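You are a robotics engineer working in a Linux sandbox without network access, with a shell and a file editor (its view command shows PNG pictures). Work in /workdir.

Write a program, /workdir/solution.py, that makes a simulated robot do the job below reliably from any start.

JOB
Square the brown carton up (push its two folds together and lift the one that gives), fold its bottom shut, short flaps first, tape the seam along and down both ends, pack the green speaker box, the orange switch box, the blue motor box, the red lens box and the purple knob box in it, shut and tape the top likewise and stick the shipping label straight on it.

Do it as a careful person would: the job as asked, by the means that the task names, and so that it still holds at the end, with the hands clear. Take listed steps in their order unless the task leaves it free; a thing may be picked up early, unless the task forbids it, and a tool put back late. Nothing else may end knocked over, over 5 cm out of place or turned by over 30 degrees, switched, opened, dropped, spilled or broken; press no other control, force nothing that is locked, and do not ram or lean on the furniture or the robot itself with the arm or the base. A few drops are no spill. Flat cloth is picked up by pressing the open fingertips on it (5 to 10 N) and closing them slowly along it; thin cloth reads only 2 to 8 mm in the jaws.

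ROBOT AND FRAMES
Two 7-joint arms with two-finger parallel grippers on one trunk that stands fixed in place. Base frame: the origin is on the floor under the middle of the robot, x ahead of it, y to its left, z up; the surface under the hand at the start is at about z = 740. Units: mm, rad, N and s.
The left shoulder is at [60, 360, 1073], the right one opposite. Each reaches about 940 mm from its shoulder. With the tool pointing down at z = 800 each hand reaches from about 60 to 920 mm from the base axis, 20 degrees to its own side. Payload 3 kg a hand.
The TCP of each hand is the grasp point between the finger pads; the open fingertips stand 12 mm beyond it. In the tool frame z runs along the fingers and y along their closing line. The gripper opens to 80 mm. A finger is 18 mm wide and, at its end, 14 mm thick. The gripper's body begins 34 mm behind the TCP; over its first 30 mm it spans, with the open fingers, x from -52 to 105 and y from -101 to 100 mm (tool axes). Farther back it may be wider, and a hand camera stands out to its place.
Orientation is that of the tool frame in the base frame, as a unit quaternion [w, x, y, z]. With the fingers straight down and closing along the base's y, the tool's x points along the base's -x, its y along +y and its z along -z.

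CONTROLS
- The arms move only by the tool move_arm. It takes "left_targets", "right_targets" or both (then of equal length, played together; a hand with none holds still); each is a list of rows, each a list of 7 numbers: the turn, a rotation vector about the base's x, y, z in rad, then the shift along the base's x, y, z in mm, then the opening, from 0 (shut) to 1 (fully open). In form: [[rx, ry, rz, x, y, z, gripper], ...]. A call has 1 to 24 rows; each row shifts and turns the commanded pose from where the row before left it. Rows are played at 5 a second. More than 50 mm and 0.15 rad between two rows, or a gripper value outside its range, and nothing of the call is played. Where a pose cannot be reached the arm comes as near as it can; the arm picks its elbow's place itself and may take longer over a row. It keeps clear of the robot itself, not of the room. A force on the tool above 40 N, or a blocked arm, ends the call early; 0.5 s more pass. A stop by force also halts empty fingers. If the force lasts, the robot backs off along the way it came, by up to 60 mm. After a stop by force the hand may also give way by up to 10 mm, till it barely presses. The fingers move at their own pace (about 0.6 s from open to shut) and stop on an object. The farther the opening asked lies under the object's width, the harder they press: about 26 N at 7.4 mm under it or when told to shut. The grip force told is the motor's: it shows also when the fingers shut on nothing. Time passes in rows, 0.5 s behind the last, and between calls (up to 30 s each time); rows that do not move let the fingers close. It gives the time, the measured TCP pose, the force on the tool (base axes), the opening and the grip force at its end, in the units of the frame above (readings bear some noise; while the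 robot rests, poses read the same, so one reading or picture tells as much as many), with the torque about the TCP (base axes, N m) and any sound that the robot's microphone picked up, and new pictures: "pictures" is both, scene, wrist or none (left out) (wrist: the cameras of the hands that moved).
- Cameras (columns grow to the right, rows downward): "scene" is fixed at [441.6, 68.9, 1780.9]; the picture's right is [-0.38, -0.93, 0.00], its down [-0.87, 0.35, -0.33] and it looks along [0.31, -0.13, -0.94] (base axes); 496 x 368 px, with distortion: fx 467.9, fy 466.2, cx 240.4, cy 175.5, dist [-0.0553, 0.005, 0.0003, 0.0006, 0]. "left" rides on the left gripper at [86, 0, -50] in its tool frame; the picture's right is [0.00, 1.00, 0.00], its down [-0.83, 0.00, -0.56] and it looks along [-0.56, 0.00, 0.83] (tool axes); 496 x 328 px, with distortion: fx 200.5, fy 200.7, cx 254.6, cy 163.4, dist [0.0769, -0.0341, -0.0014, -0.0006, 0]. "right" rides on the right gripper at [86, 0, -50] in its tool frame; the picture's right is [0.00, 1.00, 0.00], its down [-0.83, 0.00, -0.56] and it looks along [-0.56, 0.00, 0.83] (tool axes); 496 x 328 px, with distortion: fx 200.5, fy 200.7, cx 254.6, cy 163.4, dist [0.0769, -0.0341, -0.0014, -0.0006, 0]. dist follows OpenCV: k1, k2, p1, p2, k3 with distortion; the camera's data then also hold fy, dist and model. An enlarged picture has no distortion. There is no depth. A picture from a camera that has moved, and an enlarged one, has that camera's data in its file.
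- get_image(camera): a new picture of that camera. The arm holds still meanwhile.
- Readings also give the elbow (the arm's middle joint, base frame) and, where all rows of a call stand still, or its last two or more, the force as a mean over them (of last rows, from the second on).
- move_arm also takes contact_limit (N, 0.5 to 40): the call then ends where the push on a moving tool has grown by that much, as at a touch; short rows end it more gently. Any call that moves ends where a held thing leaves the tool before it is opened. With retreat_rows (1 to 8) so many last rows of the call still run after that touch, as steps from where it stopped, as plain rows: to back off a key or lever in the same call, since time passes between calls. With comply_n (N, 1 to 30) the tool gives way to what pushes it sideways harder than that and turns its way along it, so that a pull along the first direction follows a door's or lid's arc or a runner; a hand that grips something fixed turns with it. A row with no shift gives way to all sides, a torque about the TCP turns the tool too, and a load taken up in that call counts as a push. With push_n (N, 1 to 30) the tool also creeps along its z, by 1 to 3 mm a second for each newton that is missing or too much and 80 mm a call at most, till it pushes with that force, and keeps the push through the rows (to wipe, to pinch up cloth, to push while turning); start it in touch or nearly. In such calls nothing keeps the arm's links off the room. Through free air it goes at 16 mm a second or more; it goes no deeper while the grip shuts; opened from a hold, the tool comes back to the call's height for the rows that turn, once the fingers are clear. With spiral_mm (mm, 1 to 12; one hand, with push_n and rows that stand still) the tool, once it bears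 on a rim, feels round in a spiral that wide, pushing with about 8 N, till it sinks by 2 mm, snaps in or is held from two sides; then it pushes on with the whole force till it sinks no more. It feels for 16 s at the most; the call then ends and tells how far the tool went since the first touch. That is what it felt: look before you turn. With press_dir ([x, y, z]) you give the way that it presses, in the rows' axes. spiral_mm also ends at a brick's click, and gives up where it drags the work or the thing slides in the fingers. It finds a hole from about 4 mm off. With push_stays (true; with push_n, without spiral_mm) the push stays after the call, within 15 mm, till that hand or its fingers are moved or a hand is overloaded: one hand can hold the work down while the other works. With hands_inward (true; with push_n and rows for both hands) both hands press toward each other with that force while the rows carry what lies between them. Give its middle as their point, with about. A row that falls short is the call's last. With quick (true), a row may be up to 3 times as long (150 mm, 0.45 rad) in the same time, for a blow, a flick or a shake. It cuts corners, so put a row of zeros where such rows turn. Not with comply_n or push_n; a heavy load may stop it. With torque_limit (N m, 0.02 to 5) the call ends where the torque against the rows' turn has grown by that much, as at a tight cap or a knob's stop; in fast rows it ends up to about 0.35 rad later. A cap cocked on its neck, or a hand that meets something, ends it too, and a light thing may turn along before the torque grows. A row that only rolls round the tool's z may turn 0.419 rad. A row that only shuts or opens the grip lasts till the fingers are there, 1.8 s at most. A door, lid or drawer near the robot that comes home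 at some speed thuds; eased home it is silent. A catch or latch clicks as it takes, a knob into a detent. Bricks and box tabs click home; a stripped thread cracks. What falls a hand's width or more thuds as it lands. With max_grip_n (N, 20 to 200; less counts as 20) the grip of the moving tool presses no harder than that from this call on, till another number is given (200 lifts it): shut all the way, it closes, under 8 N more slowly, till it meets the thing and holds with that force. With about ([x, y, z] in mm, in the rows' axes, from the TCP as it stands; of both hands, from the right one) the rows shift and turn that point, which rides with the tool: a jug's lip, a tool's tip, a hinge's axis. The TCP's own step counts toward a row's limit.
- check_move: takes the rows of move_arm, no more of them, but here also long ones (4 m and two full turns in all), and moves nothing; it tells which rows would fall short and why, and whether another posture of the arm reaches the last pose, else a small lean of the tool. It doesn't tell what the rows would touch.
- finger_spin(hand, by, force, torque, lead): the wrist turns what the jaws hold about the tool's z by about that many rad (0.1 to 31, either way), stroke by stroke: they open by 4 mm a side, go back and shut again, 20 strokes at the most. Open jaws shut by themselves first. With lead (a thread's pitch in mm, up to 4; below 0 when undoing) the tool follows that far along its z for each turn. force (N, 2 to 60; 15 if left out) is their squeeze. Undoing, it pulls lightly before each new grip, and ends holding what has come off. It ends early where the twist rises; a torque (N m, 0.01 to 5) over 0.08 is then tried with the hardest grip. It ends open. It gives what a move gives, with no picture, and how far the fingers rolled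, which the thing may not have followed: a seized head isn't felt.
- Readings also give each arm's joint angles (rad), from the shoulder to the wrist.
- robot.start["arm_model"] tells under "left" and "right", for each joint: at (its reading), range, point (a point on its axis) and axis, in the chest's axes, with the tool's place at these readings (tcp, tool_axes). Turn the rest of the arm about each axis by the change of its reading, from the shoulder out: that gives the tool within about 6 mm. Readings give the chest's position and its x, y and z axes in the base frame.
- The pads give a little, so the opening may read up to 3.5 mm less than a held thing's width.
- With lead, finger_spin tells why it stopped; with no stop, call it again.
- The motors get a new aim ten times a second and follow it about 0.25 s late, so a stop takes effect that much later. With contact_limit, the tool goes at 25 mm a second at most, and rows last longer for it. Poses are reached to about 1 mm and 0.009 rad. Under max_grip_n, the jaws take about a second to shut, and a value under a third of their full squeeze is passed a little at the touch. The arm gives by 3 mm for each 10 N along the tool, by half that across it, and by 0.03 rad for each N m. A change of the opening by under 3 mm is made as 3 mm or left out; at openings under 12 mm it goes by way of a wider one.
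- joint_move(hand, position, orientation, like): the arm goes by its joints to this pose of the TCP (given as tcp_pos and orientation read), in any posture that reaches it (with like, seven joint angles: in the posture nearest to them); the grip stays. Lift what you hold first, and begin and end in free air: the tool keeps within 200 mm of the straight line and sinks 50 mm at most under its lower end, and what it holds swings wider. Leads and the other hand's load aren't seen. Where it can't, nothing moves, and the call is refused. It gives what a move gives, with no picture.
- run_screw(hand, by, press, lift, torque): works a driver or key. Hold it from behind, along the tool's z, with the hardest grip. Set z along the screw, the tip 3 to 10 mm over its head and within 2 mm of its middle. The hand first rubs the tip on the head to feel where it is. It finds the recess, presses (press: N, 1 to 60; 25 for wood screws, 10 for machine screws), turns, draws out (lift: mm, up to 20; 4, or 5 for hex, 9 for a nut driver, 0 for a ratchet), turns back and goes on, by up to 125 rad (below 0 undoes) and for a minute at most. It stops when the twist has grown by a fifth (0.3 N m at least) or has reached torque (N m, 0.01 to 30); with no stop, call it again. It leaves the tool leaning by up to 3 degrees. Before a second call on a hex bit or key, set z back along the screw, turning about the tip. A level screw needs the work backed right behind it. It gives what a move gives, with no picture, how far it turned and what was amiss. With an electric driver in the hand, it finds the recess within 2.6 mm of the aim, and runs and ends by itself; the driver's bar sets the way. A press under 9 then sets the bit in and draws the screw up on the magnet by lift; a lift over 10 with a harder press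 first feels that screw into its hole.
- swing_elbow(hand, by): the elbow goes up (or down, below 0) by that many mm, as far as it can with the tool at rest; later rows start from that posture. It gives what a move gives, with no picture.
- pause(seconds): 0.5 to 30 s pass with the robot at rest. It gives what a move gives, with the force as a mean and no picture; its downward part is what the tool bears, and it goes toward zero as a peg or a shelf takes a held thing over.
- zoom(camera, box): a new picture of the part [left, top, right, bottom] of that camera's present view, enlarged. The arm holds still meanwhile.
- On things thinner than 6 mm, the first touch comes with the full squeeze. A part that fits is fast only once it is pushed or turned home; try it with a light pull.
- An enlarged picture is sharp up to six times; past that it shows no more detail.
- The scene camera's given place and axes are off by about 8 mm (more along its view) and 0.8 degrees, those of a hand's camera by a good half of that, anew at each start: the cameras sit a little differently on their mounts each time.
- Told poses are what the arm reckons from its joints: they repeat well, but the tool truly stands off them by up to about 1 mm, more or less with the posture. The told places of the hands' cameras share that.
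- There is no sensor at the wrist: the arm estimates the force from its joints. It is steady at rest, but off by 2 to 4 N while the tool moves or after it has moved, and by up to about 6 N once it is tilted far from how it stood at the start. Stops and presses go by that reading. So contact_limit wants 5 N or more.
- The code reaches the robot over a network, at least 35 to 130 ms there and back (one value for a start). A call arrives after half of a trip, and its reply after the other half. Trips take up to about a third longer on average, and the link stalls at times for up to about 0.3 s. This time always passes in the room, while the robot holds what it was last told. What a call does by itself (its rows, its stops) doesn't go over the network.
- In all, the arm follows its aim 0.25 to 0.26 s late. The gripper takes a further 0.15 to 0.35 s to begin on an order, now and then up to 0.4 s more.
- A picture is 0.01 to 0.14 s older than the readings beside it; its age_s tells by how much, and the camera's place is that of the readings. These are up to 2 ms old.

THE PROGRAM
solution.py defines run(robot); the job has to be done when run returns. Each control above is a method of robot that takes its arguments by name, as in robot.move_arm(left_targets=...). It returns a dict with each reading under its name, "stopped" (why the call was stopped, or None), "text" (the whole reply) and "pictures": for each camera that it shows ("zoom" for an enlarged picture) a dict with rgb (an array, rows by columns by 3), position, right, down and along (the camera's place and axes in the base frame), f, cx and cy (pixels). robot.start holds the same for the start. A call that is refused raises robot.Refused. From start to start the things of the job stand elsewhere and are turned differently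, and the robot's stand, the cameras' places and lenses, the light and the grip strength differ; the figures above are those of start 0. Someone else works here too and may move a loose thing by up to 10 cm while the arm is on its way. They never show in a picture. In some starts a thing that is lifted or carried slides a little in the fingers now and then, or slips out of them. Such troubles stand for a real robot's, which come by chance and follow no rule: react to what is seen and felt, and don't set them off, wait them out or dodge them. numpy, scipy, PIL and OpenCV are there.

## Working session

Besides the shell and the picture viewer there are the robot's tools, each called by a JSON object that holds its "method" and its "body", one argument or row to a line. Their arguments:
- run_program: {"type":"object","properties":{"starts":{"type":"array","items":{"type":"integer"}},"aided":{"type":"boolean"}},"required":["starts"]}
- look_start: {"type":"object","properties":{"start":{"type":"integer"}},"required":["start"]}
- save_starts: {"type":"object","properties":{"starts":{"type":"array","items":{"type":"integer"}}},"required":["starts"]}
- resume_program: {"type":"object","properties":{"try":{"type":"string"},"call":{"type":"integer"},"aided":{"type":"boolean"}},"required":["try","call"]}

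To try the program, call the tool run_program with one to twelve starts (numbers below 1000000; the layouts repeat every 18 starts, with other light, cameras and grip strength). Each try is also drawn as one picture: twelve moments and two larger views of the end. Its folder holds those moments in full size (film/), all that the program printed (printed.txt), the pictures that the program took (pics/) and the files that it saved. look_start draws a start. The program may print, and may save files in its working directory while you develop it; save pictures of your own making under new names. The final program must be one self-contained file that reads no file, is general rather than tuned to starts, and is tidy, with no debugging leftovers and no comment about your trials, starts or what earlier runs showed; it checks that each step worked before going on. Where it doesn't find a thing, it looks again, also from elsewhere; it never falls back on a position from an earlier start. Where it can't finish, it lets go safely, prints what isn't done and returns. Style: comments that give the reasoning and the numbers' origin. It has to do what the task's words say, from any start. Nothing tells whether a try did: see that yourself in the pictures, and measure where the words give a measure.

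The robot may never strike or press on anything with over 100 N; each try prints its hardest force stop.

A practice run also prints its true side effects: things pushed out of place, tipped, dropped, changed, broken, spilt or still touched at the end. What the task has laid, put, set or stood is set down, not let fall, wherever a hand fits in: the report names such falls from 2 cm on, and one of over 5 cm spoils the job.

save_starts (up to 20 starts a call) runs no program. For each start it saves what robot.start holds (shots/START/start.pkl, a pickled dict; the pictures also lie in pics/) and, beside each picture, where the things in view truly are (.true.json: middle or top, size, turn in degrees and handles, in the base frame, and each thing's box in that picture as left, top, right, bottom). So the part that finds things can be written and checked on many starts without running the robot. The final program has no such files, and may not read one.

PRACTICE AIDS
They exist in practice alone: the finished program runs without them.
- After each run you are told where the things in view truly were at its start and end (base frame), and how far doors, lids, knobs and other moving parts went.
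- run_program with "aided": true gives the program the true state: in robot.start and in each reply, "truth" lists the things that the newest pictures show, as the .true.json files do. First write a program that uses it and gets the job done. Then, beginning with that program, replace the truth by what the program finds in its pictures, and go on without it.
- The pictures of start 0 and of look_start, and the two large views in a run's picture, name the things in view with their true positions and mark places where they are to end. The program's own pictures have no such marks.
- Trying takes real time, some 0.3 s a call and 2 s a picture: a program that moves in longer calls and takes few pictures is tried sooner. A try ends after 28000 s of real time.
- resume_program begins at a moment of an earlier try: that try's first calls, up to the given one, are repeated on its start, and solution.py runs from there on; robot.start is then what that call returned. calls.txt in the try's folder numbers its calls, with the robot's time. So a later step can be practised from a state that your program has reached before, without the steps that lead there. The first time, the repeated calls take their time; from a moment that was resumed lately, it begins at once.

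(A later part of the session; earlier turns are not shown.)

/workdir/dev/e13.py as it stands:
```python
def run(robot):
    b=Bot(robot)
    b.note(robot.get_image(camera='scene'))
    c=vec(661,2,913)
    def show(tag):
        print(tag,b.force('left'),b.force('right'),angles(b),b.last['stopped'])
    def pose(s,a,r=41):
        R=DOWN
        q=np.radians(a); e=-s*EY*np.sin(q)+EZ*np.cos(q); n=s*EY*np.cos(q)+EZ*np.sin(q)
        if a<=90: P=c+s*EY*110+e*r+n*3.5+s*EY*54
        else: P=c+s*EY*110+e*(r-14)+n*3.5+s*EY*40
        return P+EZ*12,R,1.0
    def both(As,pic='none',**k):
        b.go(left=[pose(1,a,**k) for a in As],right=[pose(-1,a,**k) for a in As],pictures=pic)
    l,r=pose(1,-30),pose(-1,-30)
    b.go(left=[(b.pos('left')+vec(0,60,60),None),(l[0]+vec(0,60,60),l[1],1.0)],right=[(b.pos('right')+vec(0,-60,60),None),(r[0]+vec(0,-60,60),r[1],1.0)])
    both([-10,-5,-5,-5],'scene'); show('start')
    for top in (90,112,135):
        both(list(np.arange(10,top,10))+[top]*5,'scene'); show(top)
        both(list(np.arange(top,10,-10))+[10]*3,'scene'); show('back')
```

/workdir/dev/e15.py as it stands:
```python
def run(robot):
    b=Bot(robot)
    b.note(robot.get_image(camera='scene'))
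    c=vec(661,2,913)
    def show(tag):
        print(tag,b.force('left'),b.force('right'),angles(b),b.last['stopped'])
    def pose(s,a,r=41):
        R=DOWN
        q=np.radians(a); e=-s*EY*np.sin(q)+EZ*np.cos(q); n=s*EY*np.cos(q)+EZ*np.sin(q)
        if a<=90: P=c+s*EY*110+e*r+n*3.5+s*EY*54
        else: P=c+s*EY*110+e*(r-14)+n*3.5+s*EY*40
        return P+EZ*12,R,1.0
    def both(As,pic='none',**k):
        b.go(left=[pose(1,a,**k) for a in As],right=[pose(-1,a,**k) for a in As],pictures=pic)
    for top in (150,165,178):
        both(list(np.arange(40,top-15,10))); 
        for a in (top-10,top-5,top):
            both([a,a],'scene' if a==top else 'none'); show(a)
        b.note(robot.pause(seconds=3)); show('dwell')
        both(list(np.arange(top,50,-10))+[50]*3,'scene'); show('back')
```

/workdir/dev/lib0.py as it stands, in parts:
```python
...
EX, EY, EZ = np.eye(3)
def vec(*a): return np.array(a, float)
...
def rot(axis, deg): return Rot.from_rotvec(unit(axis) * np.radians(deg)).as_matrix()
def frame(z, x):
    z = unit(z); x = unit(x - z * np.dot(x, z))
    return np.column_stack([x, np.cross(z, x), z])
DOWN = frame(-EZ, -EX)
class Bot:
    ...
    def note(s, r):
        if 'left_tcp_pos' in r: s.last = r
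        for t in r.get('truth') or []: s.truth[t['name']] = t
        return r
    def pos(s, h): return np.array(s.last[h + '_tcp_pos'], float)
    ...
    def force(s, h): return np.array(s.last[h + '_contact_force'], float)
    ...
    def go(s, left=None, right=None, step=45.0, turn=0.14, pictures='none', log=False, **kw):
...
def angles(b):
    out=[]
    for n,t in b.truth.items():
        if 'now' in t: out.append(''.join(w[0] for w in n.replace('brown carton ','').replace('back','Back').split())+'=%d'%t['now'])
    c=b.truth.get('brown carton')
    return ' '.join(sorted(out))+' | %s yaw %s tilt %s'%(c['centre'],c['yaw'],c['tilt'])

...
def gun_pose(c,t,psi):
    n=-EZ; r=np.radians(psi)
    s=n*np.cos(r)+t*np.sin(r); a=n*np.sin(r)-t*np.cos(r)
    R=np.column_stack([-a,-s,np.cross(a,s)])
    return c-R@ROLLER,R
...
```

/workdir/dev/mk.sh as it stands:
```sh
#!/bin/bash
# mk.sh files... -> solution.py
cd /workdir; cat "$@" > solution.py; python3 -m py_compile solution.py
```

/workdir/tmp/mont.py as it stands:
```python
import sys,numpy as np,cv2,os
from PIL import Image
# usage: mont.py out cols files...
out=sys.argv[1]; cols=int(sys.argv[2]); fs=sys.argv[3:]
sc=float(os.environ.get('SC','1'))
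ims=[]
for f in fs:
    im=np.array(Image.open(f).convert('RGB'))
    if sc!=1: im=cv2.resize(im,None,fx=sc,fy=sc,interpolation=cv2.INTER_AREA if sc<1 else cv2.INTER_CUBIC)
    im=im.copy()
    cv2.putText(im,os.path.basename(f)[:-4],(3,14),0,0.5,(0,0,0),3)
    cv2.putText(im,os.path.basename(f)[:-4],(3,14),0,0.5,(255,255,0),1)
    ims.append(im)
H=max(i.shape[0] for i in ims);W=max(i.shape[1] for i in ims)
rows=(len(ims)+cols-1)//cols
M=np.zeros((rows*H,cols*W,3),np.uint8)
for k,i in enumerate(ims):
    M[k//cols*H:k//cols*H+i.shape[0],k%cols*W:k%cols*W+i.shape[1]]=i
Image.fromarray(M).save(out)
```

{"method": "resume_program", "body": {
  "try": "021_start12",
  "call": 77,
  "aided": true
}}

```text
start 12: the program ran to its end; ended at 207 s after 19 calls; force stops 0; side effects: none; picture: runs/024_start12/film.png
truly, at the start (base frame, mm): brown carton middle [700.0, 65.0, 742.0], turned -90.0 degrees; green speaker box middle [649.0, 310.0, 757.0], turned -117.0 degrees; brown carton inside top [655.0, 65.0, 818.0], turned -90.0 degrees; orange switch box middle [640.0, 418.0, 757.0], turned 77.0 degrees; blue motor box middle [837.0, 366.0, 757.0], turned 125.0 degrees; red lens box middle [758.0, 228.0, 757.0], turned -175.0 degrees; purple knob box middle [539.0, 319.0, 757.0], turned 87.0 degrees; shipping label middle [870.0, -245.0, 815.0], turned -90.0 degrees; brown carton back bottom flap middle [611.0, -85.0, 751.0], turned to 0.0 degrees (shut 90.0, open 0.0); brown carton back wall middle [700.0, -85.0, 751.0], turned to 178.0 degrees (shut 90.0, open 0.0); brown carton back top flap middle [789.0, -85.0, 751.0], turned to 0.0 degrees (shut 90.0, open 0.0); brown carton front bottom flap middle [611.0, 65.0, 742.0], turned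 to 0.0 degrees (shut 90.0, open 0.0); brown carton left bottom flap middle [615.0, 100.0, 748.0], turned to 0.0 degrees (shut 90.0, open 0.0); brown carton left wall middle [700.0, 100.0, 748.0], turned to 2.0 degrees (shut 90.0, open 0.0); brown carton front top flap middle [789.0, 65.0, 742.0], turned to 0.0 degrees (shut 90.0, open 0.0); brown carton left top flap middle [785.0, 100.0, 748.0], turned to 0.0 degrees (shut 90.0, open 0.0)
truly, at the end (base frame, mm): brown carton middle [583.0, 4.0, 866.0], turned -89.0 degrees; green speaker box middle [649.0, 310.0, 757.0], turned -117.0 degrees; brown carton inside top [660.0, 5.0, 911.0], turned -89.0 degrees; orange switch box middle [640.0, 418.0, 757.0], turned 77.0 degrees; blue motor box middle [837.0, 366.0, 757.0], turned 125.0 degrees; red lens box middle [778.0, 223.0, 757.0], turned -166.0 degrees; purple knob box middle [539.0, 319.0, 757.0], turned 87.0 degrees; shipping label middle [870.0, -245.0, 815.0], turned -90.0 degrees; brown carton left bottom flap middle [658.0, 78.0, 908.0], turned to 98.2 degrees (shut 90.0, open 0.0); brown carton right bottom flap middle [662.0, -71.0, 906.0], turned to 101.5 degrees (shut 90.0, open 0.0); brown carton left wall middle [658.0, 116.0, 866.0], turned to 88.7 degrees (shut 90.0, open 0.0); brown carton right wall middle [663.0, -108.0, 866.0], turned to 88.7 degrees (shut 90.0, open 0.0); brown carton back bottom flap middle [737.0, 4.0, 955.0], turned to -0.3 degrees (shut 90.0, open 0.0); brown carton front bottom flap middle [584.0, 4.0, 955.0], turned to 0.6 degrees (shut 90.0, open 0.0); brown carton left top flap middle [658.0, 116.0, 782.0], turned to -0.0 degrees (shut 90.0, open 0.0); brown carton right top flap middle [662.0, -108.0, 782.0],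 turned to -0.0 degrees (shut 90.0, open 0.0)
truly, parts that move: brown carton back bottom flap turns from 90 (shut) to 0 (open) degrees: 0 at the start, -0.3 to 0 on the way, -0.3 at the end; brown carton back wall turns from 90 (shut) to 0 (open) degrees: 178 at the start, 91.2 to 178 on the way, 91.3 at the end; brown carton back top flap turns from 90 (shut) to 0 (open) degrees: 0 at the start, 0 to 0 on the way, 0 at the end; brown carton front bottom flap turns from 90 (shut) to 0 (open) degrees: 0 at the start, 0 to 0.7 on the way, 0.6 at the end; brown carton left bottom flap turns from 90 (shut) to 0 (open) degrees: 0 at the start, 0 to 163.1 on the way, 98.2 at the end; brown carton left wall turns from 90 (shut) to 0 (open) degrees: 2 at the start, 2 to 88.8 on the way, 88.7 at the end; brown carton front top flap turns from 90 (shut) to 0 (open) degrees: 0 at the start, 0 to 0 on the way, 0 at the end; brown carton left top flap turns from 90 (shut) to 0 (open) degrees: 0 at the start, 0 to 0 on the way, -0 at the end
140 [ 0.9 -3.1  6.3] [2.9 2.3 5.5] Bbf=0 Bw=91 fbf=0 lbf=126 ltf=0 lw=88 rbf=126 rtf=0 rw=88 | [583.0, 3.0, 866.0] yaw -89.0 tilt 90 None
145 [ 0.1 -4.   6.8] [2.9 3.1 5.7] Bbf=0 Bw=91 fbf=0 lbf=130 ltf=0 lw=88 rbf=130 rtf=0 rw=88 | [583.0, 3.0, 866.0] yaw -89.0 tilt 90 None
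150 [ 0.7 -4.6  6.1] [3.7 4.1 4.4] Bbf=0 Bw=91 fbf=0 lbf=134 ltf=0 lw=88 rbf=135 rtf=0 rw=88 | [583.0, 3.0, 866.0] yaw -89.0 tilt 90 None
dwell [ 0.9 -4.4  5.7] [2.2 3.9 4.8] Bbf=0 Bw=91 fbf=0 lbf=135 ltf=0 lw=88 rbf=135 rtf=0 rw=88 | [583.0, 3.0, 866.0] yaw -89.0 tilt 90 None
back [ 2.4 -0.6  2.4] [2.1 0.8 0.3] Bbf=0 Bw=91 fbf=0 lbf=79 ltf=0 lw=88 rbf=80 rtf=0 rw=88 | [583.0, 3.0, 866.0] yaw -89.0 tilt 90 None
155 [ 0.4 -4.5  3.4] [1.8 4.9 2.5] Bbf=0 Bw=91 fbf=0 lbf=140 ltf=0 lw=88 rbf=141 rtf=0 rw=88 | [583.0, 3.0, 866.0] yaw -89.0 tilt 90 None
160 [-1.3 -5.1  3.4] [2.3 4.6 2.9] Bbf=0 Bw=91 fbf=0 lbf=145 ltf=0 lw=88 rbf=146 rtf=0 rw=88 | [583.0, 3.0, 866.0] yaw -89.0 tilt 90 None
165 [-0.6 -5.4  2.4] [2.7 5.7 1.6] Bbf=0 Bw=91 fbf=0 lbf=150 ltf=0 lw=88 rbf=151 rtf=0 rw=88 | [582.0, 3.0, 866.0] yaw -89.0 tilt 90 None
dwell [-0.7 -5.1  2.2] [2.5 5.5 1.7] Bbf=0 Bw=91 fbf=0 lbf=151 ltf=0 lw=88 rbf=152 rtf=0 rw=88 | [582.0, 3.0, 866.0] yaw -89.0 tilt 90 None
back [0.8 0.3 0.4] [ 2.4  0.4 -0.1] Bbf=0 Bw=91 fbf=0 lbf=90 ltf=0 lw=88 rbf=90 rtf=0 rw=88 | [583.0, 3.0, 866.0] yaw -89.0 tilt 90 None
168 [ 1.4 -4.   0.6] [2.5 4.8 0.3] Bbf=0 Bw=91 fbf=0 lbf=154 ltf=0 lw=88 rbf=156 rtf=0 rw=88 | [582.0, 3.0, 866.0] yaw -89.0 tilt 90 None
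173 [ 0.5 -4.   0.4] [-0.5  5.9  0. ] Bbf=0 Bw=91 fbf=0 lbf=159 ltf=0 lw=88 rbf=162 rtf=0 rw=88 | [582.0, 3.0, 866.0] yaw -89.0 tilt 90 None
178 [ 0.9 -4.9 -0.3] [ 0.5  5.4 -0.9] Bbf=0 Bw=91 fbf=0 lbf=163 ltf=0 lw=88 rbf=168 rtf=0 rw=88 | [582.0, 3.0, 867.0] yaw -89.0 tilt 90 None
dwell [ 0.9 -4.7 -0.2] [ 0.6  5.3 -1. ] Bbf=0 Bw=91 fbf=0 lbf=163 ltf=0 lw=88 rbf=169 rtf=0 rw=88 | [583.0, 3.0, 867.0] yaw -89.0 tilt 90 None
back [-0.3  0.   1.9] [ 0.8  1.5 -0.1] Bbf=0 Bw=91 fbf=0 lbf=98 ltf=0 lw=88 rbf=101 rtf=0 rw=88 | [583.0, 4.0, 866.0] yaw -89.0 tilt 90 None
```

```bash
cd /workdir; python3 - <<'E'
s=open('dev/e13.py').read()
s=s[:s.index("    l,r=pose(1,-30)")]
s+='''    top=152
    for dwell in (0,2,4,10,30):
        both(list(np.arange(60,top,10))+[top]*2,'scene'); show(top)
        if dwell: b.note(robot.pause(seconds=dwell))
        both(list(np.arange(top,50,-10))+[50]*3,'scene'); show('back %d'%dwell)
    b.note(robot.pause(seconds=20)); show('later')
'''
open('dev/e15.py','w').write(s)
E
dev/mk.sh dev/lib0.py dev/e15.py
```

```text
(no output)
```

{"method": "resume_program", "body": {
  "try": "021_start12",
  "call": 77,
  "aided": true
}}

```text
start 12: the program ran to its end; ended at 269 s after 16 calls; force stops 0; side effects: none; picture: runs/025_start12/film.png
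truly, at the start (base frame, mm): brown carton middle [700.0, 65.0, 742.0], turned -90.0 degrees; green speaker box middle [649.0, 310.0, 757.0], turned -117.0 degrees; brown carton inside top [655.0, 65.0, 818.0], turned -90.0 degrees; orange switch box middle [640.0, 418.0, 757.0], turned 77.0 degrees; blue motor box middle [837.0, 366.0, 757.0], turned 125.0 degrees; red lens box middle [758.0, 228.0, 757.0], turned -175.0 degrees; purple knob box middle [539.0, 319.0, 757.0], turned 87.0 degrees; shipping label middle [870.0, -245.0, 815.0], turned -90.0 degrees; brown carton back bottom flap middle [611.0, -85.0, 751.0], turned to 0.0 degrees (shut 90.0, open 0.0); brown carton back wall middle [700.0, -85.0, 751.0], turned to 178.0 degrees (shut 90.0, open 0.0); brown carton back top flap middle [789.0, -85.0, 751.0], turned to 0.0 degrees (shut 90.0, open 0.0); brown carton front bottom flap middle [611.0, 65.0, 742.0], turned to 0.0 degrees (shut 90.0, open 0.0); brown carton left bottom flap middle [615.0, 100.0, 748.0], turned to 0.0 degrees (shut 90.0, open 0.0); brown carton left wall middle [700.0, 100.0, 748.0], turned to 2.0 degrees (shut 90.0, open 0.0); brown carton front top flap middle [789.0, 65.0, 742.0], turned to 0.0 degrees (shut 90.0, open 0.0); brown carton left top flap middle [785.0, 100.0, 748.0], turned to 0.0 degrees (shut 90.0, open 0.0)
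truly, at the end (base frame, mm): brown carton middle [584.0, 3.0, 866.0], turned -89.0 degrees; green speaker box middle [649.0, 310.0, 757.0], turned -117.0 degrees; brown carton inside top [660.0, 5.0, 911.0], turned -89.0 degrees; orange switch box middle [640.0, 418.0, 757.0], turned 77.0 degrees; blue motor box middle [837.0, 366.0, 757.0], turned 125.0 degrees; red lens box middle [778.0, 223.0, 757.0], turned -166.0 degrees; purple knob box middle [539.0, 319.0, 757.0], turned 87.0 degrees; shipping label middle [870.0, -245.0, 815.0], turned -90.0 degrees; brown carton left bottom flap middle [658.0, 76.0, 917.0], turned to 84.6 degrees (shut 90.0, open 0.0); brown carton right bottom flap middle [663.0, -71.0, 916.0], turned to 85.3 degrees (shut 90.0, open 0.0); brown carton left wall middle [658.0, 114.0, 866.0], turned to 88.3 degrees (shut 90.0, open 0.0); brown carton right wall middle [663.0, -109.0, 866.0], turned to 88.3 degrees (shut 90.0, open 0.0); brown carton front bottom flap middle [584.0, 3.0, 955.0], turned to 0.6 degrees (shut 90.0, open 0.0); brown carton back bottom flap middle [738.0, 2.0, 955.0], turned to -0.3 degrees (shut 90.0, open 0.0); brown carton right top flap middle [663.0, -109.0, 782.0], turned to -0.0 degrees (shut 90.0, open 0.0); brown carton left top flap middle [658.0, 114.0, 782.0], turned to -0.0 degrees (shut 90.0, open 0.0)
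truly, parts that move: brown carton back bottom flap turns from 90 (shut) to 0 (open) degrees: 0 at the start, -0.3 to 0 on the way, -0.3 at the end; brown carton back wall turns from 90 (shut) to 0 (open) degrees: 178 at the start, 91.5 to 178 on the way, 91.7 at the end; brown carton back top flap turns from 90 (shut) to 0 (open) degrees: 0 at the start, 0 to 0 on the way, 0 at the end; brown carton front bottom flap turns from 90 (shut) to 0 (open) degrees: 0 at the start, 0 to 0.7 on the way, 0.6 at the end; brown carton left bottom flap turns from 90 (shut) to 0 (open) degrees: 0 at the start, 0 to 139.6 on the way, 84.6 at the end; brown carton left wall turns from 90 (shut) to 0 (open) degrees: 2 at the start, 2 to 88.5 on the way, 88.3 at the end; brown carton front top flap turns from 90 (shut) to 0 (open) degrees: 0 at the start, 0 to 0 on the way, 0 at the end; brown carton left top flap turns from 90 (shut) to 0 (open) degrees: 0 at the start, 0 to 0 on the way, -0 at the end
152 [ 2.3 -4.8  4.3] [1.4 5.2 3.6] Bbf=0 Bw=91 fbf=0 lbf=136 ltf=0 lw=88 rbf=136 rtf=0 rw=88 | [583.0, 3.0, 866.0] yaw -89.0 tilt 90 None
back 0 [0.2 0.1 0.6] [ 1.9  1.1 -0.6] Bbf=0 Bw=91 fbf=0 lbf=72 ltf=0 lw=88 rbf=72 rtf=0 rw=88 | [583.0, 3.0, 866.0] yaw -89.0 tilt 90 None
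152 [ 0.8 -3.3  4.3] [4.1 5.  4.4] Bbf=0 Bw=91 fbf=0 lbf=137 ltf=0 lw=88 rbf=138 rtf=0 rw=88 | [583.0, 3.0, 866.0] yaw -89.0 tilt 90 None
back 2 [ 1.  -0.2  0.7] [ 1.4  0.4 -0.1] Bbf=0 Bw=91 fbf=0 lbf=80 ltf=0 lw=88 rbf=80 rtf=0 rw=88 | [584.0, 3.0, 866.0] yaw -89.0 tilt 90 None
152 [-0.4 -3.5  4. ] [2.  4.5 2.1] Bbf=0 Bw=91 fbf=0 lbf=138 ltf=0 lw=88 rbf=138 rtf=0 rw=88 | [583.0, 3.0, 866.0] yaw -89.0 tilt 90 None
back 4 [1.9 0.7 0.8] [ 1.5 -0.6  1.1] Bbf=0 Bw=91 fbf=0 lbf=83 ltf=0 lw=88 rbf=83 rtf=0 rw=88 | [584.0, 3.0, 866.0] yaw -89.0 tilt 90 None
152 [ 1.  -5.5  3.2] [2.7 4.4 2.8] Bbf=0 Bw=91 fbf=0 lbf=139 ltf=0 lw=88 rbf=139 rtf=0 rw=88 | [583.0, 3.0, 866.0] yaw -89.0 tilt 90 None
back 10 [ 0.4 -0.3  0.6] [2.8 0.8 0.4] Bbf=0 Bw=91 fbf=0 lbf=84 ltf=0 lw=88 rbf=84 rtf=0 rw=88 | [584.0, 3.0, 866.0] yaw -89.0 tilt 90 None
152 [ 0.4 -5.   5.2] [2.5 3.2 3.5] Bbf=0 Bw=91 fbf=0 lbf=139 ltf=0 lw=88 rbf=140 rtf=0 rw=88 | [583.0, 3.0, 866.0] yaw -89.0 tilt 90 None
back 30 [-0.6  0.1  0.9] [ 1.3  1.3 -1.2] Bbf=0 Bw=91 fbf=0 lbf=84 ltf=0 lw=88 rbf=85 rtf=0 rw=88 | [584.0, 3.0, 866.0] yaw -89.0 tilt 90 None
later [-0.6  0.1  1. ] [ 1.3  1.3 -1.3] Bbf=0 Bw=91 fbf=0 lbf=84 ltf=0 lw=88 rbf=85 rtf=0 rw=88 | [584.0, 3.0, 866.0] yaw -89.0 tilt 90 None
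```

```bash
cd /workdir; tail -1 runs/025_start12/calls.txt; dev/mk.sh dev/lib0.py dev/e14.py
```

```text
93 269.1 s pause
```

{"method": "resume_program", "body": {
  "try": "025_start12",
  "call": 93,
  "aided": true
}}

```text
start 12: the program ran to its end; ended at 297 s after 17 calls; force stops 0; side effects: wj carton back bottom is still touched; wj carton front bottom is still touched; picture: runs/026_start12/film.png
truly, at the start (base frame, mm): brown carton middle [700.0, 65.0, 742.0], turned -90.0 degrees; green speaker box middle [649.0, 310.0, 757.0], turned -117.0 degrees; brown carton inside top [655.0, 65.0, 818.0], turned -90.0 degrees; orange switch box middle [640.0, 418.0, 757.0], turned 77.0 degrees; blue motor box middle [837.0, 366.0, 757.0], turned 125.0 degrees; red lens box middle [758.0, 228.0, 757.0], turned -175.0 degrees; purple knob box middle [539.0, 319.0, 757.0], turned 87.0 degrees; shipping label middle [870.0, -245.0, 815.0], turned -90.0 degrees; brown carton back bottom flap middle [611.0, -85.0, 751.0], turned to 0.0 degrees (shut 90.0, open 0.0); brown carton back wall middle [700.0, -85.0, 751.0], turned to 178.0 degrees (shut 90.0, open 0.0); brown carton back top flap middle [789.0, -85.0, 751.0], turned to 0.0 degrees (shut 90.0, open 0.0); brown carton front bottom flap middle [611.0, 65.0, 742.0], turned to 0.0 degrees (shut 90.0, open 0.0); brown carton left bottom flap middle [615.0, 100.0, 748.0], turned to 0.0 degrees (shut 90.0, open 0.0); brown carton left wall middle [700.0, 100.0, 748.0], turned to 2.0 degrees (shut 90.0, open 0.0); brown carton front top flap middle [789.0, 65.0, 742.0], turned to 0.0 degrees (shut 90.0, open 0.0); brown carton left top flap middle [785.0, 100.0, 748.0],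 turned to 0.0 degrees (shut 90.0, open 0.0)
truly, at the end (base frame, mm): brown carton middle [656.0, -78.0, 866.0], turned -1.0 degrees; green speaker box middle [649.0, 310.0, 757.0], turned -117.0 degrees; brown carton inside top [657.0, -1.0, 911.0], turned -1.0 degrees; orange switch box middle [640.0, 418.0, 757.0], turned 77.0 degrees; blue motor box middle [837.0, 366.0, 757.0], turned 125.0 degrees; red lens box middle [778.0, 223.0, 757.0], turned -166.0 degrees; purple knob box middle [539.0, 319.0, 757.0], turned 87.0 degrees; shipping label middle [870.0, -245.0, 815.0], turned -90.0 degrees; brown carton back bottom flap middle [661.0, 38.0, 921.0], turned to 84.2 degrees (shut 90.0, open 0.0); brown carton front bottom flap middle [657.0, -40.0, 920.0], turned to 84.9 degrees (shut 90.0, open 0.0); brown carton left bottom flap middle [585.0, 0.0, 914.0], turned to 89.5 degrees (shut 90.0, open 0.0); brown carton right bottom flap middle [732.0, -2.0, 914.0], turned to 89.4 degrees (shut 90.0, open 0.0); brown carton back wall middle [662.0, 76.0, 866.0], turned to 91.1 degrees (shut 90.0, open 0.0); brown carton left wall middle [547.0, 2.0, 866.0], turned to 88.9 degrees (shut 90.0, open 0.0); brown carton right wall middle [771.0, -4.0, 866.0], turned to 88.9 degrees (shut 90.0, open 0.0); brown carton back top flap middle [662.0, 75.0, 778.0], turned to 1.4 degrees (shut 90.0, open 0.0)
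truly, parts that move: brown carton back bottom flap turns from 90 (shut) to 0 (open) degrees: 0 at the start, -2.4 to 84.2 on the way, 84.2 at the end; brown carton back wall turns from 90 (shut) to 0 (open) degrees: 178 at the start, 90.8 to 178 on the way, 91.1 at the end; brown carton back top flap turns from 90 (shut) to 0 (open) degrees: 0 at the start, 0 to 2.5 on the way, 1.4 at the end; brown carton front bottom flap turns from 90 (shut) to 0 (open) degrees: 0 at the start, 0 to 84.9 on the way, 84.9 at the end; brown carton left bottom flap turns from 90 (shut) to 0 (open) degrees: 0 at the start, 0 to 139.6 on the way, 89.5 at the end; brown carton left wall turns from 90 (shut) to 0 (open) degrees: 2 at the start, 2 to 89.2 on the way, 88.9 at the end; brown carton front top flap turns from 90 (shut) to 0 (open) degrees: 0 at the start, 0 to 2.1 on the way, 1.7 at the end; brown carton left top flap turns from 90 (shut) to 0 (open) degrees: 0 at the start, 0 to 0 on the way, -0 at the end
[0.26, 0.86, 0.386, 1.054, -0.302, 1.283, -0.965]
turned [-0.2  0.   1.3] [ 1.9  0.7 -0.8] Bbf=0 Btf=0 Bw=92 fbf=0 lbf=84 ltf=0 lw=87 rbf=85 rtf=0 rw=87 | [654.0, -74.0, 866.0] yaw -1.0 tilt 90 None
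[0.082, 0.215, 0.141, 1.822, -0.024, 1.107, 0.208]
[655.3   2.7 917. ] [ 1. -0.  0.] [ 0.  1. -0.]
start [-1.4 -0.9  1.6] [ 0.2  2.1 -0.6] Bbf=0 Btf=0 Bw=92 fbf=0 ftf=2 lbf=84 ltf=0 lw=87 rbf=85 rtf=0 rw=87 | [654.0, -74.0, 866.0] yaw -1.0 tilt 90 None
6 [-0.2  3.2  1.1] [ 1.1 -1.2 -2.1] Bbf=6 Btf=0 Bw=92 fbf=7 ftf=1 lbf=84 ltf=0 lw=87 rbf=85 rtf=0 rw=87 | [653.0, -74.0, 867.0] yaw -2.0 tilt 90 None
12 [-0.1  5.   0.7] [ 0.3 -2.8 -1.4] Bbf=11 Btf=0 Bw=91 fbf=11 ftf=1 lbf=84 ltf=0 lw=88 rbf=85 rtf=0 rw=88 | [654.0, -74.0, 868.0] yaw -2.0 tilt 90 None
20 [-1.1  6.   2. ] [ 0.1 -5.8 -1.2] Bbf=19 Btf=0 Bw=91 fbf=19 ftf=1 lbf=85 ltf=0 lw=88 rbf=85 rtf=0 rw=88 | [654.0, -74.0, 869.0] yaw -3.0 tilt 90 None
30 [-0.6  9.1  2.3] [ 0.8 -7.6 -0.9] Bbf=29 Btf=0 Bw=90 fbf=30 ftf=1 lbf=85 ltf=0 lw=89 rbf=85 rtf=0 rw=89 | [654.0, -77.0, 872.0] yaw -3.0 tilt 91 None
45 [-0.3  6.6  2.4] [ 2.4 -5.1 -0.7] Bbf=41 Btf=1 Bw=91 fbf=45 ftf=1 lbf=87 ltf=0 lw=88 rbf=87 rtf=0 rw=88 | [655.0, -78.0, 867.0] yaw -1.0 tilt 90 None
60 [-0.6  5.4  3.7] [ 1.6 -4.9  1.9] Bbf=54 Btf=2 Bw=91 fbf=57 ftf=0 lbf=88 ltf=0 lw=89 rbf=88 rtf=0 rw=89 | [656.0, -76.0, 866.0] yaw -1.0 tilt 90 None
75 [-0.6  5.   7.8] [ 1.3 -4.7  2.1] Bbf=69 Btf=1 Bw=91 fbf=73 ftf=1 lbf=88 ltf=0 lw=88 rbf=88 rtf=0 rw=88 | [656.0, -77.0, 866.0] yaw -1.0 tilt 90 None
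88 [-0.5  4.3  9.4] [ 1.7 -1.9  2.3] Bbf=84 Btf=1 Bw=91 fbf=84 ftf=1 lbf=89 ltf=0 lw=88 rbf=89 rtf=0 rw=88 | [656.0, -78.0, 866.0] yaw -1.0 tilt 90 None
end [-0.5  4.3  9.4] [ 1.7 -1.9  2.3] Bbf=84 Btf=1 Bw=91 fbf=84 ftf=1 lbf=89 ltf=0 lw=88 rbf=89 rtf=0 rw=88 | [656.0, -78.0, 866.0] yaw -1.0 tilt 90 None
```

```bash
cd /workdir; ls runs/013_start7/pics runs/014_start7/pics runs/015_start7/pics | grep png; sed -n '/^def run/,$p' runs/013_start7/solution.py
```

```text
000_left.png
000_right.png
000_scene.png
001_right.png
009_right.png
014_scene.png
016_zoom.png
018_zoom.png
022_zoom.png
024_zoom.png
010_right.png
021_zoom.png
023_zoom.png
028_zoom.png
def run(robot):
    b=Bot(robot)
    b.go(right=[(vec(650,-450,1000),DOWN)],pictures='wrist')
    g=b.truth['red tape gun']; print(g)
    a=rot(EZ,g['yaw'])@EX; H=vec(*g['handles'][0])
    R=frame(-EZ,-a); P=H+a*30
    b.go(right=[(P+EZ*80,R,0.6),(P,R)])
    r=b.note(robot.pause(seconds=0.5)); print(b.force('right'),r['right_torque'])
    r=b.go(right=[(P,R,0.0)]*4); print(r['right_grip_width'],r['right_finger_force'])
    b.go(right=[(P+EZ*40,R)],step=10)
    r=b.note(robot.pause(seconds=1)); print(b.force('right'),r['right_torque'],r['right_grip_width'],r['right_finger_force'],b.truth['red tape gun'])
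    b.go(right=[(P+EZ*200,R)],step=20,pictures='wrist'); print(b.truth['red tape gun'])
    # roller axis along x, nose down to the left
    R2=frame(EX,unit(vec(0,-1,1)))
    P2=vec(620,-200,1020)
    r=b.go(right=[(P2,R2)],turn=0.1,step=25)
    r=b.note(robot.pause(seconds=1)); print(r['text']); print(b.truth['red tape gun'])
    r=b.note(robot.get_image(camera='scene')); print(b.truth['red tape gun'])
```

```bash
cd /workdir; python3 tmp/mont.py tmp/m.png 3 runs/014_start7/pics/0{16,18,22,24}_zoom.png runs/015_start7/pics/021_zoom.png runs/013_start7/pics/009_right.png
```

```text
(no output)
```

View /workdir/tmp/m.png

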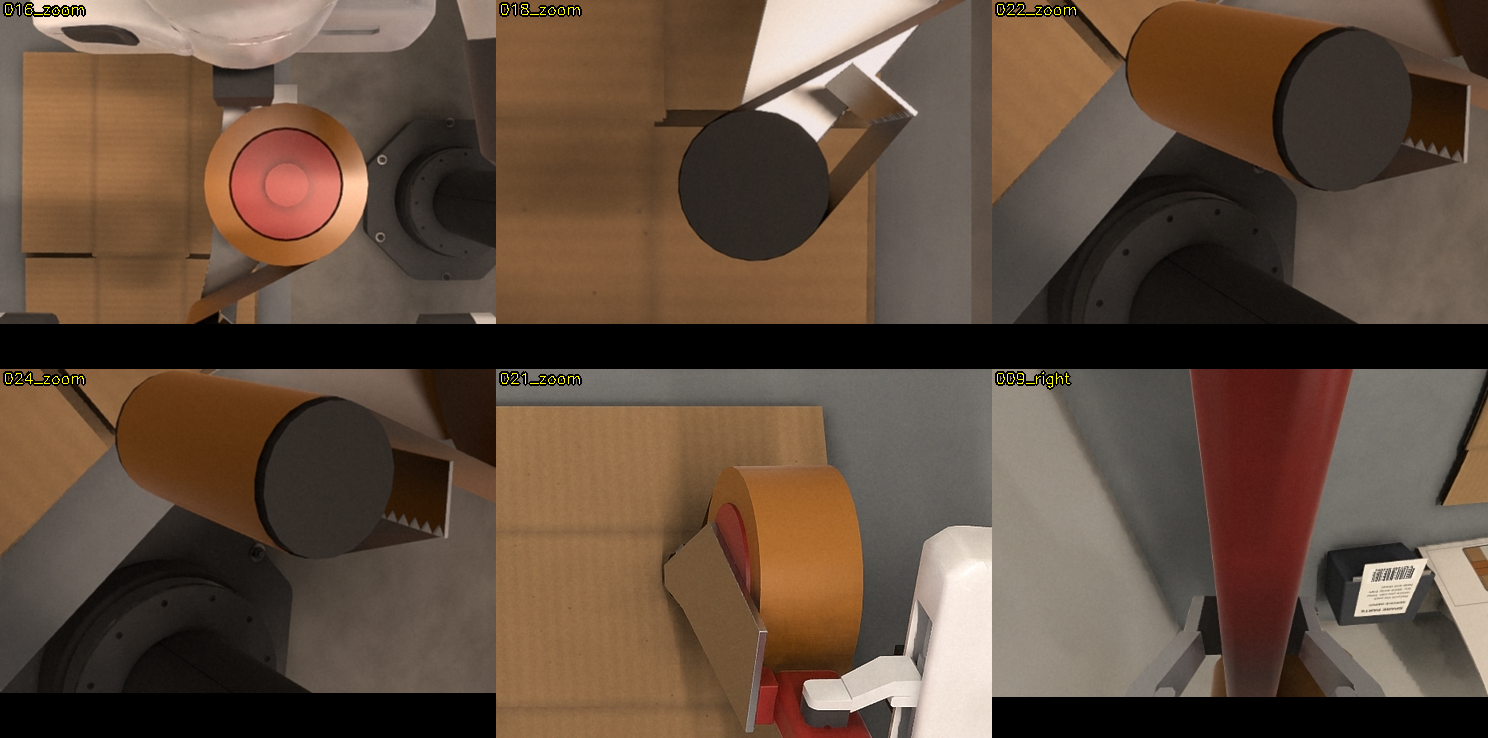

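```bash
cd /workdir
tail -1 runs/026_start12/calls.txt; ls runs/026_start12/pics runs/026_start12/film | tail -20; SC=1 python3 tmp/mont.py tmp/m.png 2 $(ls runs/026_start12/pics/*scene.png | tail -1) $(ls runs/026_start12/film/*.png | tail -1)
```

```text
110 297.3 s get_image
00_165s.png
01_175s.png
02_187s.png
03_198s.png
04_208s.png
05_245s.png
06_245s.png
07_269s.png
08_283s.png
09_288s.png
10_297s.png
11_297s.png

runs/026_start12/pics:
137_scene.json
137_scene.png
139_scene.json
139_scene.png
148_scene.json
148_scene.png
```

View /workdir/tmp/m.png

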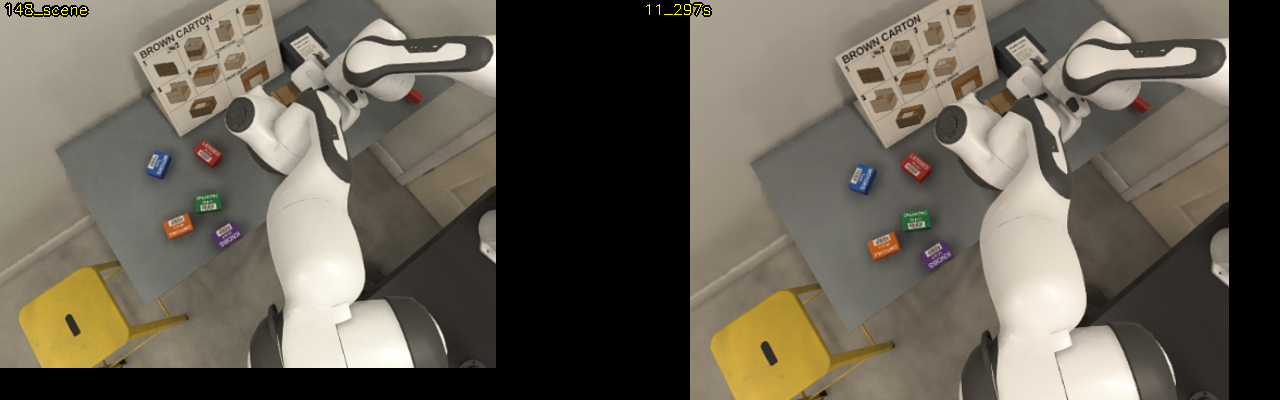

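```bash
cd /workdir; cat > tmp/t.py <<'E'
import json,numpy as np
d=json.load(open('runs/026_start12/pics/148_scene.json')); 
p=np.array(d['position']); 
def ray(u,v):
    x=(u-d['cx'])/d['f']; y=(v-d['cy'])/d.get('fy',d['f']); k=d['dist'][0]; s=1+k*(x*x+y*y); x/=s;y/=s
    return np.array(d['along'])+x*np.array(d['right'])+y*np.array(d['down'])
def onz(u,v,z): r=ray(u,v); return p+r*(z-p[2])/r[2]
def ony(u,v,y): r=ray(u,v); return p+r*(y-p[1])/r[1]
print(p)
a=onz(182,135,740); print('BL',a,'TL',ony(134,55,a[1]))
print('table',onz(57,151,740),onz(150,302,740), onz(265,88,740))
E
python3 tmp/t.py
```

```text
[ 417.   360.5 1738.1]
BL [887.7762438  254.96833746 740.        ] TL [1075.44986829  254.96833746  947.23110019]
table [1077.46134845  613.41282381  740.        ] [511.65047353 603.93294605 740.        ] [871.18477997 -66.20815875 740.        ]
```

```bash
cd /workdir; cat > dev/e16.py <<'E'
def run(robot):
    b=Bot(robot)
    def show(tag):
        print(tag,b.force('left'),b.force('right'),angles(b),b.last['stopped'])
    b.note(robot.pause(seconds=5))
    up=lambda h,d:(b.pos(h)+d,None)
    b.go(left=[up('left',vec(0,10,45)),up('left',vec(0,60,110))],right=[up('right',vec(0,-10,45)),up('right',vec(0,-60,110))],step=12)
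    b.go(left=[(vec(560,250,1080),frame(-EZ,EY)),(None,frame(-EZ,EX))],right=[(vec(620,-400,1050),DOWN)],pictures='both'); show('free')
    T=b.truth; c=(vec(*T['brown carton']['centre'])+vec(*T['brown carton back wall']['centre']))/2; c[2]=921; print(c)
    al=np.radians(35); R=frame(vec(np.cos(al),0,-np.sin(al)),EZ)
    tip=lambda z: c-EX*80+EZ*z-R@vec(-5,0,8)+EZ*4
    b.go(left=[(tip(110),R,0.5),(tip(50),R,0.5)],pictures='wrist'); show('over'); print(b.last['left_joint angles'])
    for z,g in ((30,0.55),(20,0.45),(10,0.4),(3,0.35),(-1,0.35),(-3,0.35),(-5,0.35)):
        b.go(left=[(tip(z),R,g)],step=5); show(z)
    b.go(left=[(None,None)],pictures='wrist')
    g=b.truth['red tape gun']; print(g)
    a=rot(EZ,g['yaw'])@EX; H=vec(*g['handles'][0])
    R=frame(-EZ,-a); P=H+a*30
    b.go(right=[(P+EZ*80,R,0.6),(P,R)])
    r=b.go(right=[(P,R,0.0)]*4); print(r['right_grip_width'],r['right_finger_force'])
    b.go(right=[(P+EZ*40,R)],step=10)
    p,R2=gun_pose(c+vec(150,-150,30),-EX,90)
    b.go(right=[(P+EZ*250,R),(p,R2)],turn=0.1,step=25,pictures='both'); print(b.truth['red tape gun'],b.pos('right'),p,b.last['right_joint angles'])
E
dev/mk.sh dev/lib0.py dev/e16.py
```

```text
(no output)
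```

{"method": "resume_program", "body": {
  "try": "026_start12",
  "call": 110,
  "aided": true
}}

```text
start 12: the program ran to its end; ended at 333 s after 17 calls; force stops 0; side effects: wj carton back bottom is still touched; wj carton front bottom is still touched; wj tape gun is still touched; picture: runs/027_start12/film.png
truly, at the start (base frame, mm): brown carton middle [700.0, 65.0, 742.0], turned -90.0 degrees; green speaker box middle [649.0, 310.0, 757.0], turned -117.0 degrees; brown carton inside top [655.0, 65.0, 818.0], turned -90.0 degrees; orange switch box middle [640.0, 418.0, 757.0], turned 77.0 degrees; blue motor box middle [837.0, 366.0, 757.0], turned 125.0 degrees; red lens box middle [758.0, 228.0, 757.0], turned -175.0 degrees; purple knob box middle [539.0, 319.0, 757.0], turned 87.0 degrees; shipping label middle [870.0, -245.0, 815.0], turned -90.0 degrees; brown carton back bottom flap middle [611.0, -85.0, 751.0], turned to 0.0 degrees (shut 90.0, open 0.0); brown carton back wall middle [700.0, -85.0, 751.0], turned to 178.0 degrees (shut 90.0, open 0.0); brown carton back top flap middle [789.0, -85.0, 751.0], turned to 0.0 degrees (shut 90.0, open 0.0); brown carton front bottom flap middle [611.0, 65.0, 742.0], turned to 0.0 degrees (shut 90.0, open 0.0); brown carton left bottom flap middle [615.0, 100.0, 748.0], turned to 0.0 degrees (shut 90.0, open 0.0); brown carton left wall middle [700.0, 100.0, 748.0], turned to 2.0 degrees (shut 90.0, open 0.0); brown carton front top flap middle [789.0, 65.0, 742.0], turned to 0.0 degrees (shut 90.0, open 0.0); brown carton left top flap middle [785.0, 100.0, 748.0], turned to 0.0 degrees (shut 90.0, open 0.0)
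truly, at the end (base frame, mm): brown carton middle [656.0, -69.0, 866.0], turned -1.0 degrees; green speaker box middle [649.0, 310.0, 757.0], turned -117.0 degrees; brown carton inside top [657.0, 8.0, 911.0], turned -1.0 degrees; orange switch box middle [640.0, 418.0, 757.0], turned 77.0 degrees; blue motor box middle [837.0, 366.0, 757.0], turned 125.0 degrees; red lens box middle [778.0, 223.0, 757.0], turned -166.0 degrees; purple knob box middle [539.0, 319.0, 757.0], turned 87.0 degrees; shipping label middle [870.0, -245.0, 815.0], turned -90.0 degrees; brown carton left bottom flap middle [585.0, 9.0, 913.0], turned to 90.0 degrees (shut 90.0, open 0.0); brown carton left wall middle [547.0, 10.0, 866.0], turned to 89.0 degrees (shut 90.0, open 0.0); brown carton front bottom flap middle [657.0, -31.0, 917.0], turned to 90.3 degrees (shut 90.0, open 0.0); red tape gun middle [860.0, -113.0, 1104.0], turned 90.0 degrees; brown carton back bottom flap middle [661.0, 46.0, 916.0], turned to 90.3 degrees (shut 90.0, open 0.0); brown carton back wall middle [662.0, 84.0, 866.0], turned to 91.0 degrees (shut 90.0, open 0.0); brown carton left top flap middle [547.0, 10.0, 781.0], turned to -0.0 degrees (shut 90.0, open 0.0); brown carton right bottom flap middle [732.0, 6.0, 913.0], turned to 90.0 degrees (shut 90.0, open 0.0)
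truly, parts that move: brown carton back bottom flap turns from 90 (shut) to 0 (open) degrees: 0 at the start, -2.4 to 90.3 on the way, 90.3 at the end; brown carton back wall turns from 90 (shut) to 0 (open) degrees: 178 at the start, 90.8 to 178 on the way, 91 at the end; brown carton back top flap turns from 90 (shut) to 0 (open) degrees: 0 at the start, 0 to 2.5 on the way, 1.3 at the end; brown carton front bottom flap turns from 90 (shut) to 0 (open) degrees: 0 at the start, 0 to 90.3 on the way, 90.3 at the end; brown carton left bottom flap turns from 90 (shut) to 0 (open) degrees: 0 at the start, 0 to 90 on the way, 90 at the end; brown carton left wall turns from 90 (shut) to 0 (open) degrees: 2 at the start, 2 to 89.2 on the way, 89 at the end; brown carton front top flap turns from 90 (shut) to 0 (open) degrees: 0 at the start, 0 to 4.7 on the way, 4.7 at the end; brown carton left top flap turns from 90 (shut) to 0 (open) degrees: 0 at the start, 0 to 0 on the way, -0 at the end
free [-0.1  0.7  0. ] [0.1 1.4 1.1] Bbf=48 Btf=1 Bw=91 fbf=48 ftf=1 lbf=87 ltf=0 lw=88 rbf=87 rw=88 | [655.0, -78.0, 866.0] yaw -1.0 tilt 90 None
[658.5  -1.  921. ]
over [1.8 1.4 4.4] [1.7 0.  0. ] Bbf=49 Btf=1 Bw=91 fbf=48 ftf=1 lbf=87 ltf=0 lw=88 rbf=87 rw=88 | [655.0, -78.0, 867.0] yaw -1.0 tilt 90 None
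[0.084, 0.264, 0.621, 2.175, -1.773, 0.67, -1.014]
30 [-0.5 -0.7  8.4] [ 1.7 -0.1  0. ] Bbf=67 Btf=1 Bw=91 fbf=54 ftf=1 lbf=87 ltf=0 lw=89 rbf=88 rw=88 | [656.0, -66.0, 872.0] yaw -1.0 tilt 92 None
20 [-0.3 -1.1  9.1] [ 1.8 -0.1  0. ] Bbf=73 Btf=1 Bw=91 fbf=62 ftf=1 lbf=88 ltf=0 lw=89 rbf=88 rw=88 | [656.0, -65.0, 867.0] yaw -1.0 tilt 91 None
10 [-1.4 -0.2 12.4] [ 1.8 -0.2  0. ] Bbf=79 Btf=1 Bw=91 fbf=72 ftf=2 lbf=88 ltf=0 lw=89 rbf=89 rw=88 | [656.0, -64.0, 866.0] yaw -1.0 tilt 90 None
3 [-0.1  1.3 11.1] [2.2 0.3 0.6] Bbf=86 Btf=1 Bw=91 fbf=84 ftf=4 lbf=89 ltf=0 lw=89 rbf=89 rw=88 | [656.0, -68.0, 866.0] yaw -1.0 tilt 90 None
-1 [-0.6  0.1 12.3] [2.1 0.4 0.5] Bbf=89 Btf=1 Bw=91 fbf=88 ftf=4 lbf=89 ltf=0 lw=89 rbf=89 rw=88 | [656.0, -68.0, 866.0] yaw -1.0 tilt 90 None
-3 [-1.4  0.  13.8] [2.2 0.3 0.5] Bbf=90 Btf=1 Bw=91 fbf=90 ftf=4 lbf=90 ltf=0 lw=89 rbf=90 rw=88 | [656.0, -68.0, 866.0] yaw -1.0 tilt 90 None
-5 [-2.1  0.3 18.3] [2.1 0.3 0.5] Bbf=90 Btf=1 Bw=91 fbf=90 ftf=4 lbf=90 ltf=0 lw=89 rbf=90 rw=88 | [656.0, -69.0, 866.0] yaw -1.0 tilt 90 None
{'name': 'red tape gun', 'centre': [674.0, -406.0, 769.0], 'size': [307.0, 125.0, 58.0], 'yaw': 10.0, 'tilt': 0, 'foot_top_z': [740.0, 798.0], 'handles': [[585.0, -439.0, 769.0]]}
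22.2 20.6
{'name': 'red tape gun', 'centre': [860.0, -113.0, 1104.0], 'size': [307.0, 125.0, 58.0], 'yaw': 90.0, 'tilt': 126, 'foot_top_z': [962.0, 1245.0], 'handles': [[842.0, -168.0, 1179.0]]} [ 842.2 -148.7 1157.1] [ 843.5 -151.  1159. ] [-0.134, 0.962, 0.302, 0.88, 1.351, 1.47, 1.328]
```

```bash
cd /workdir; ls runs/027_start12/pics | grep png;  SC=1 python3 tmp/mont.py tmp/m.png 3 $(ls runs/027_start12/pics/*.png | tail -8) runs/013_start7/pics/001_right.png
```

```text
151_scene.png
154_left.png
154_right.png
154_scene.png
155_left.png
163_left.png
169_right.png
169_scene.png
```

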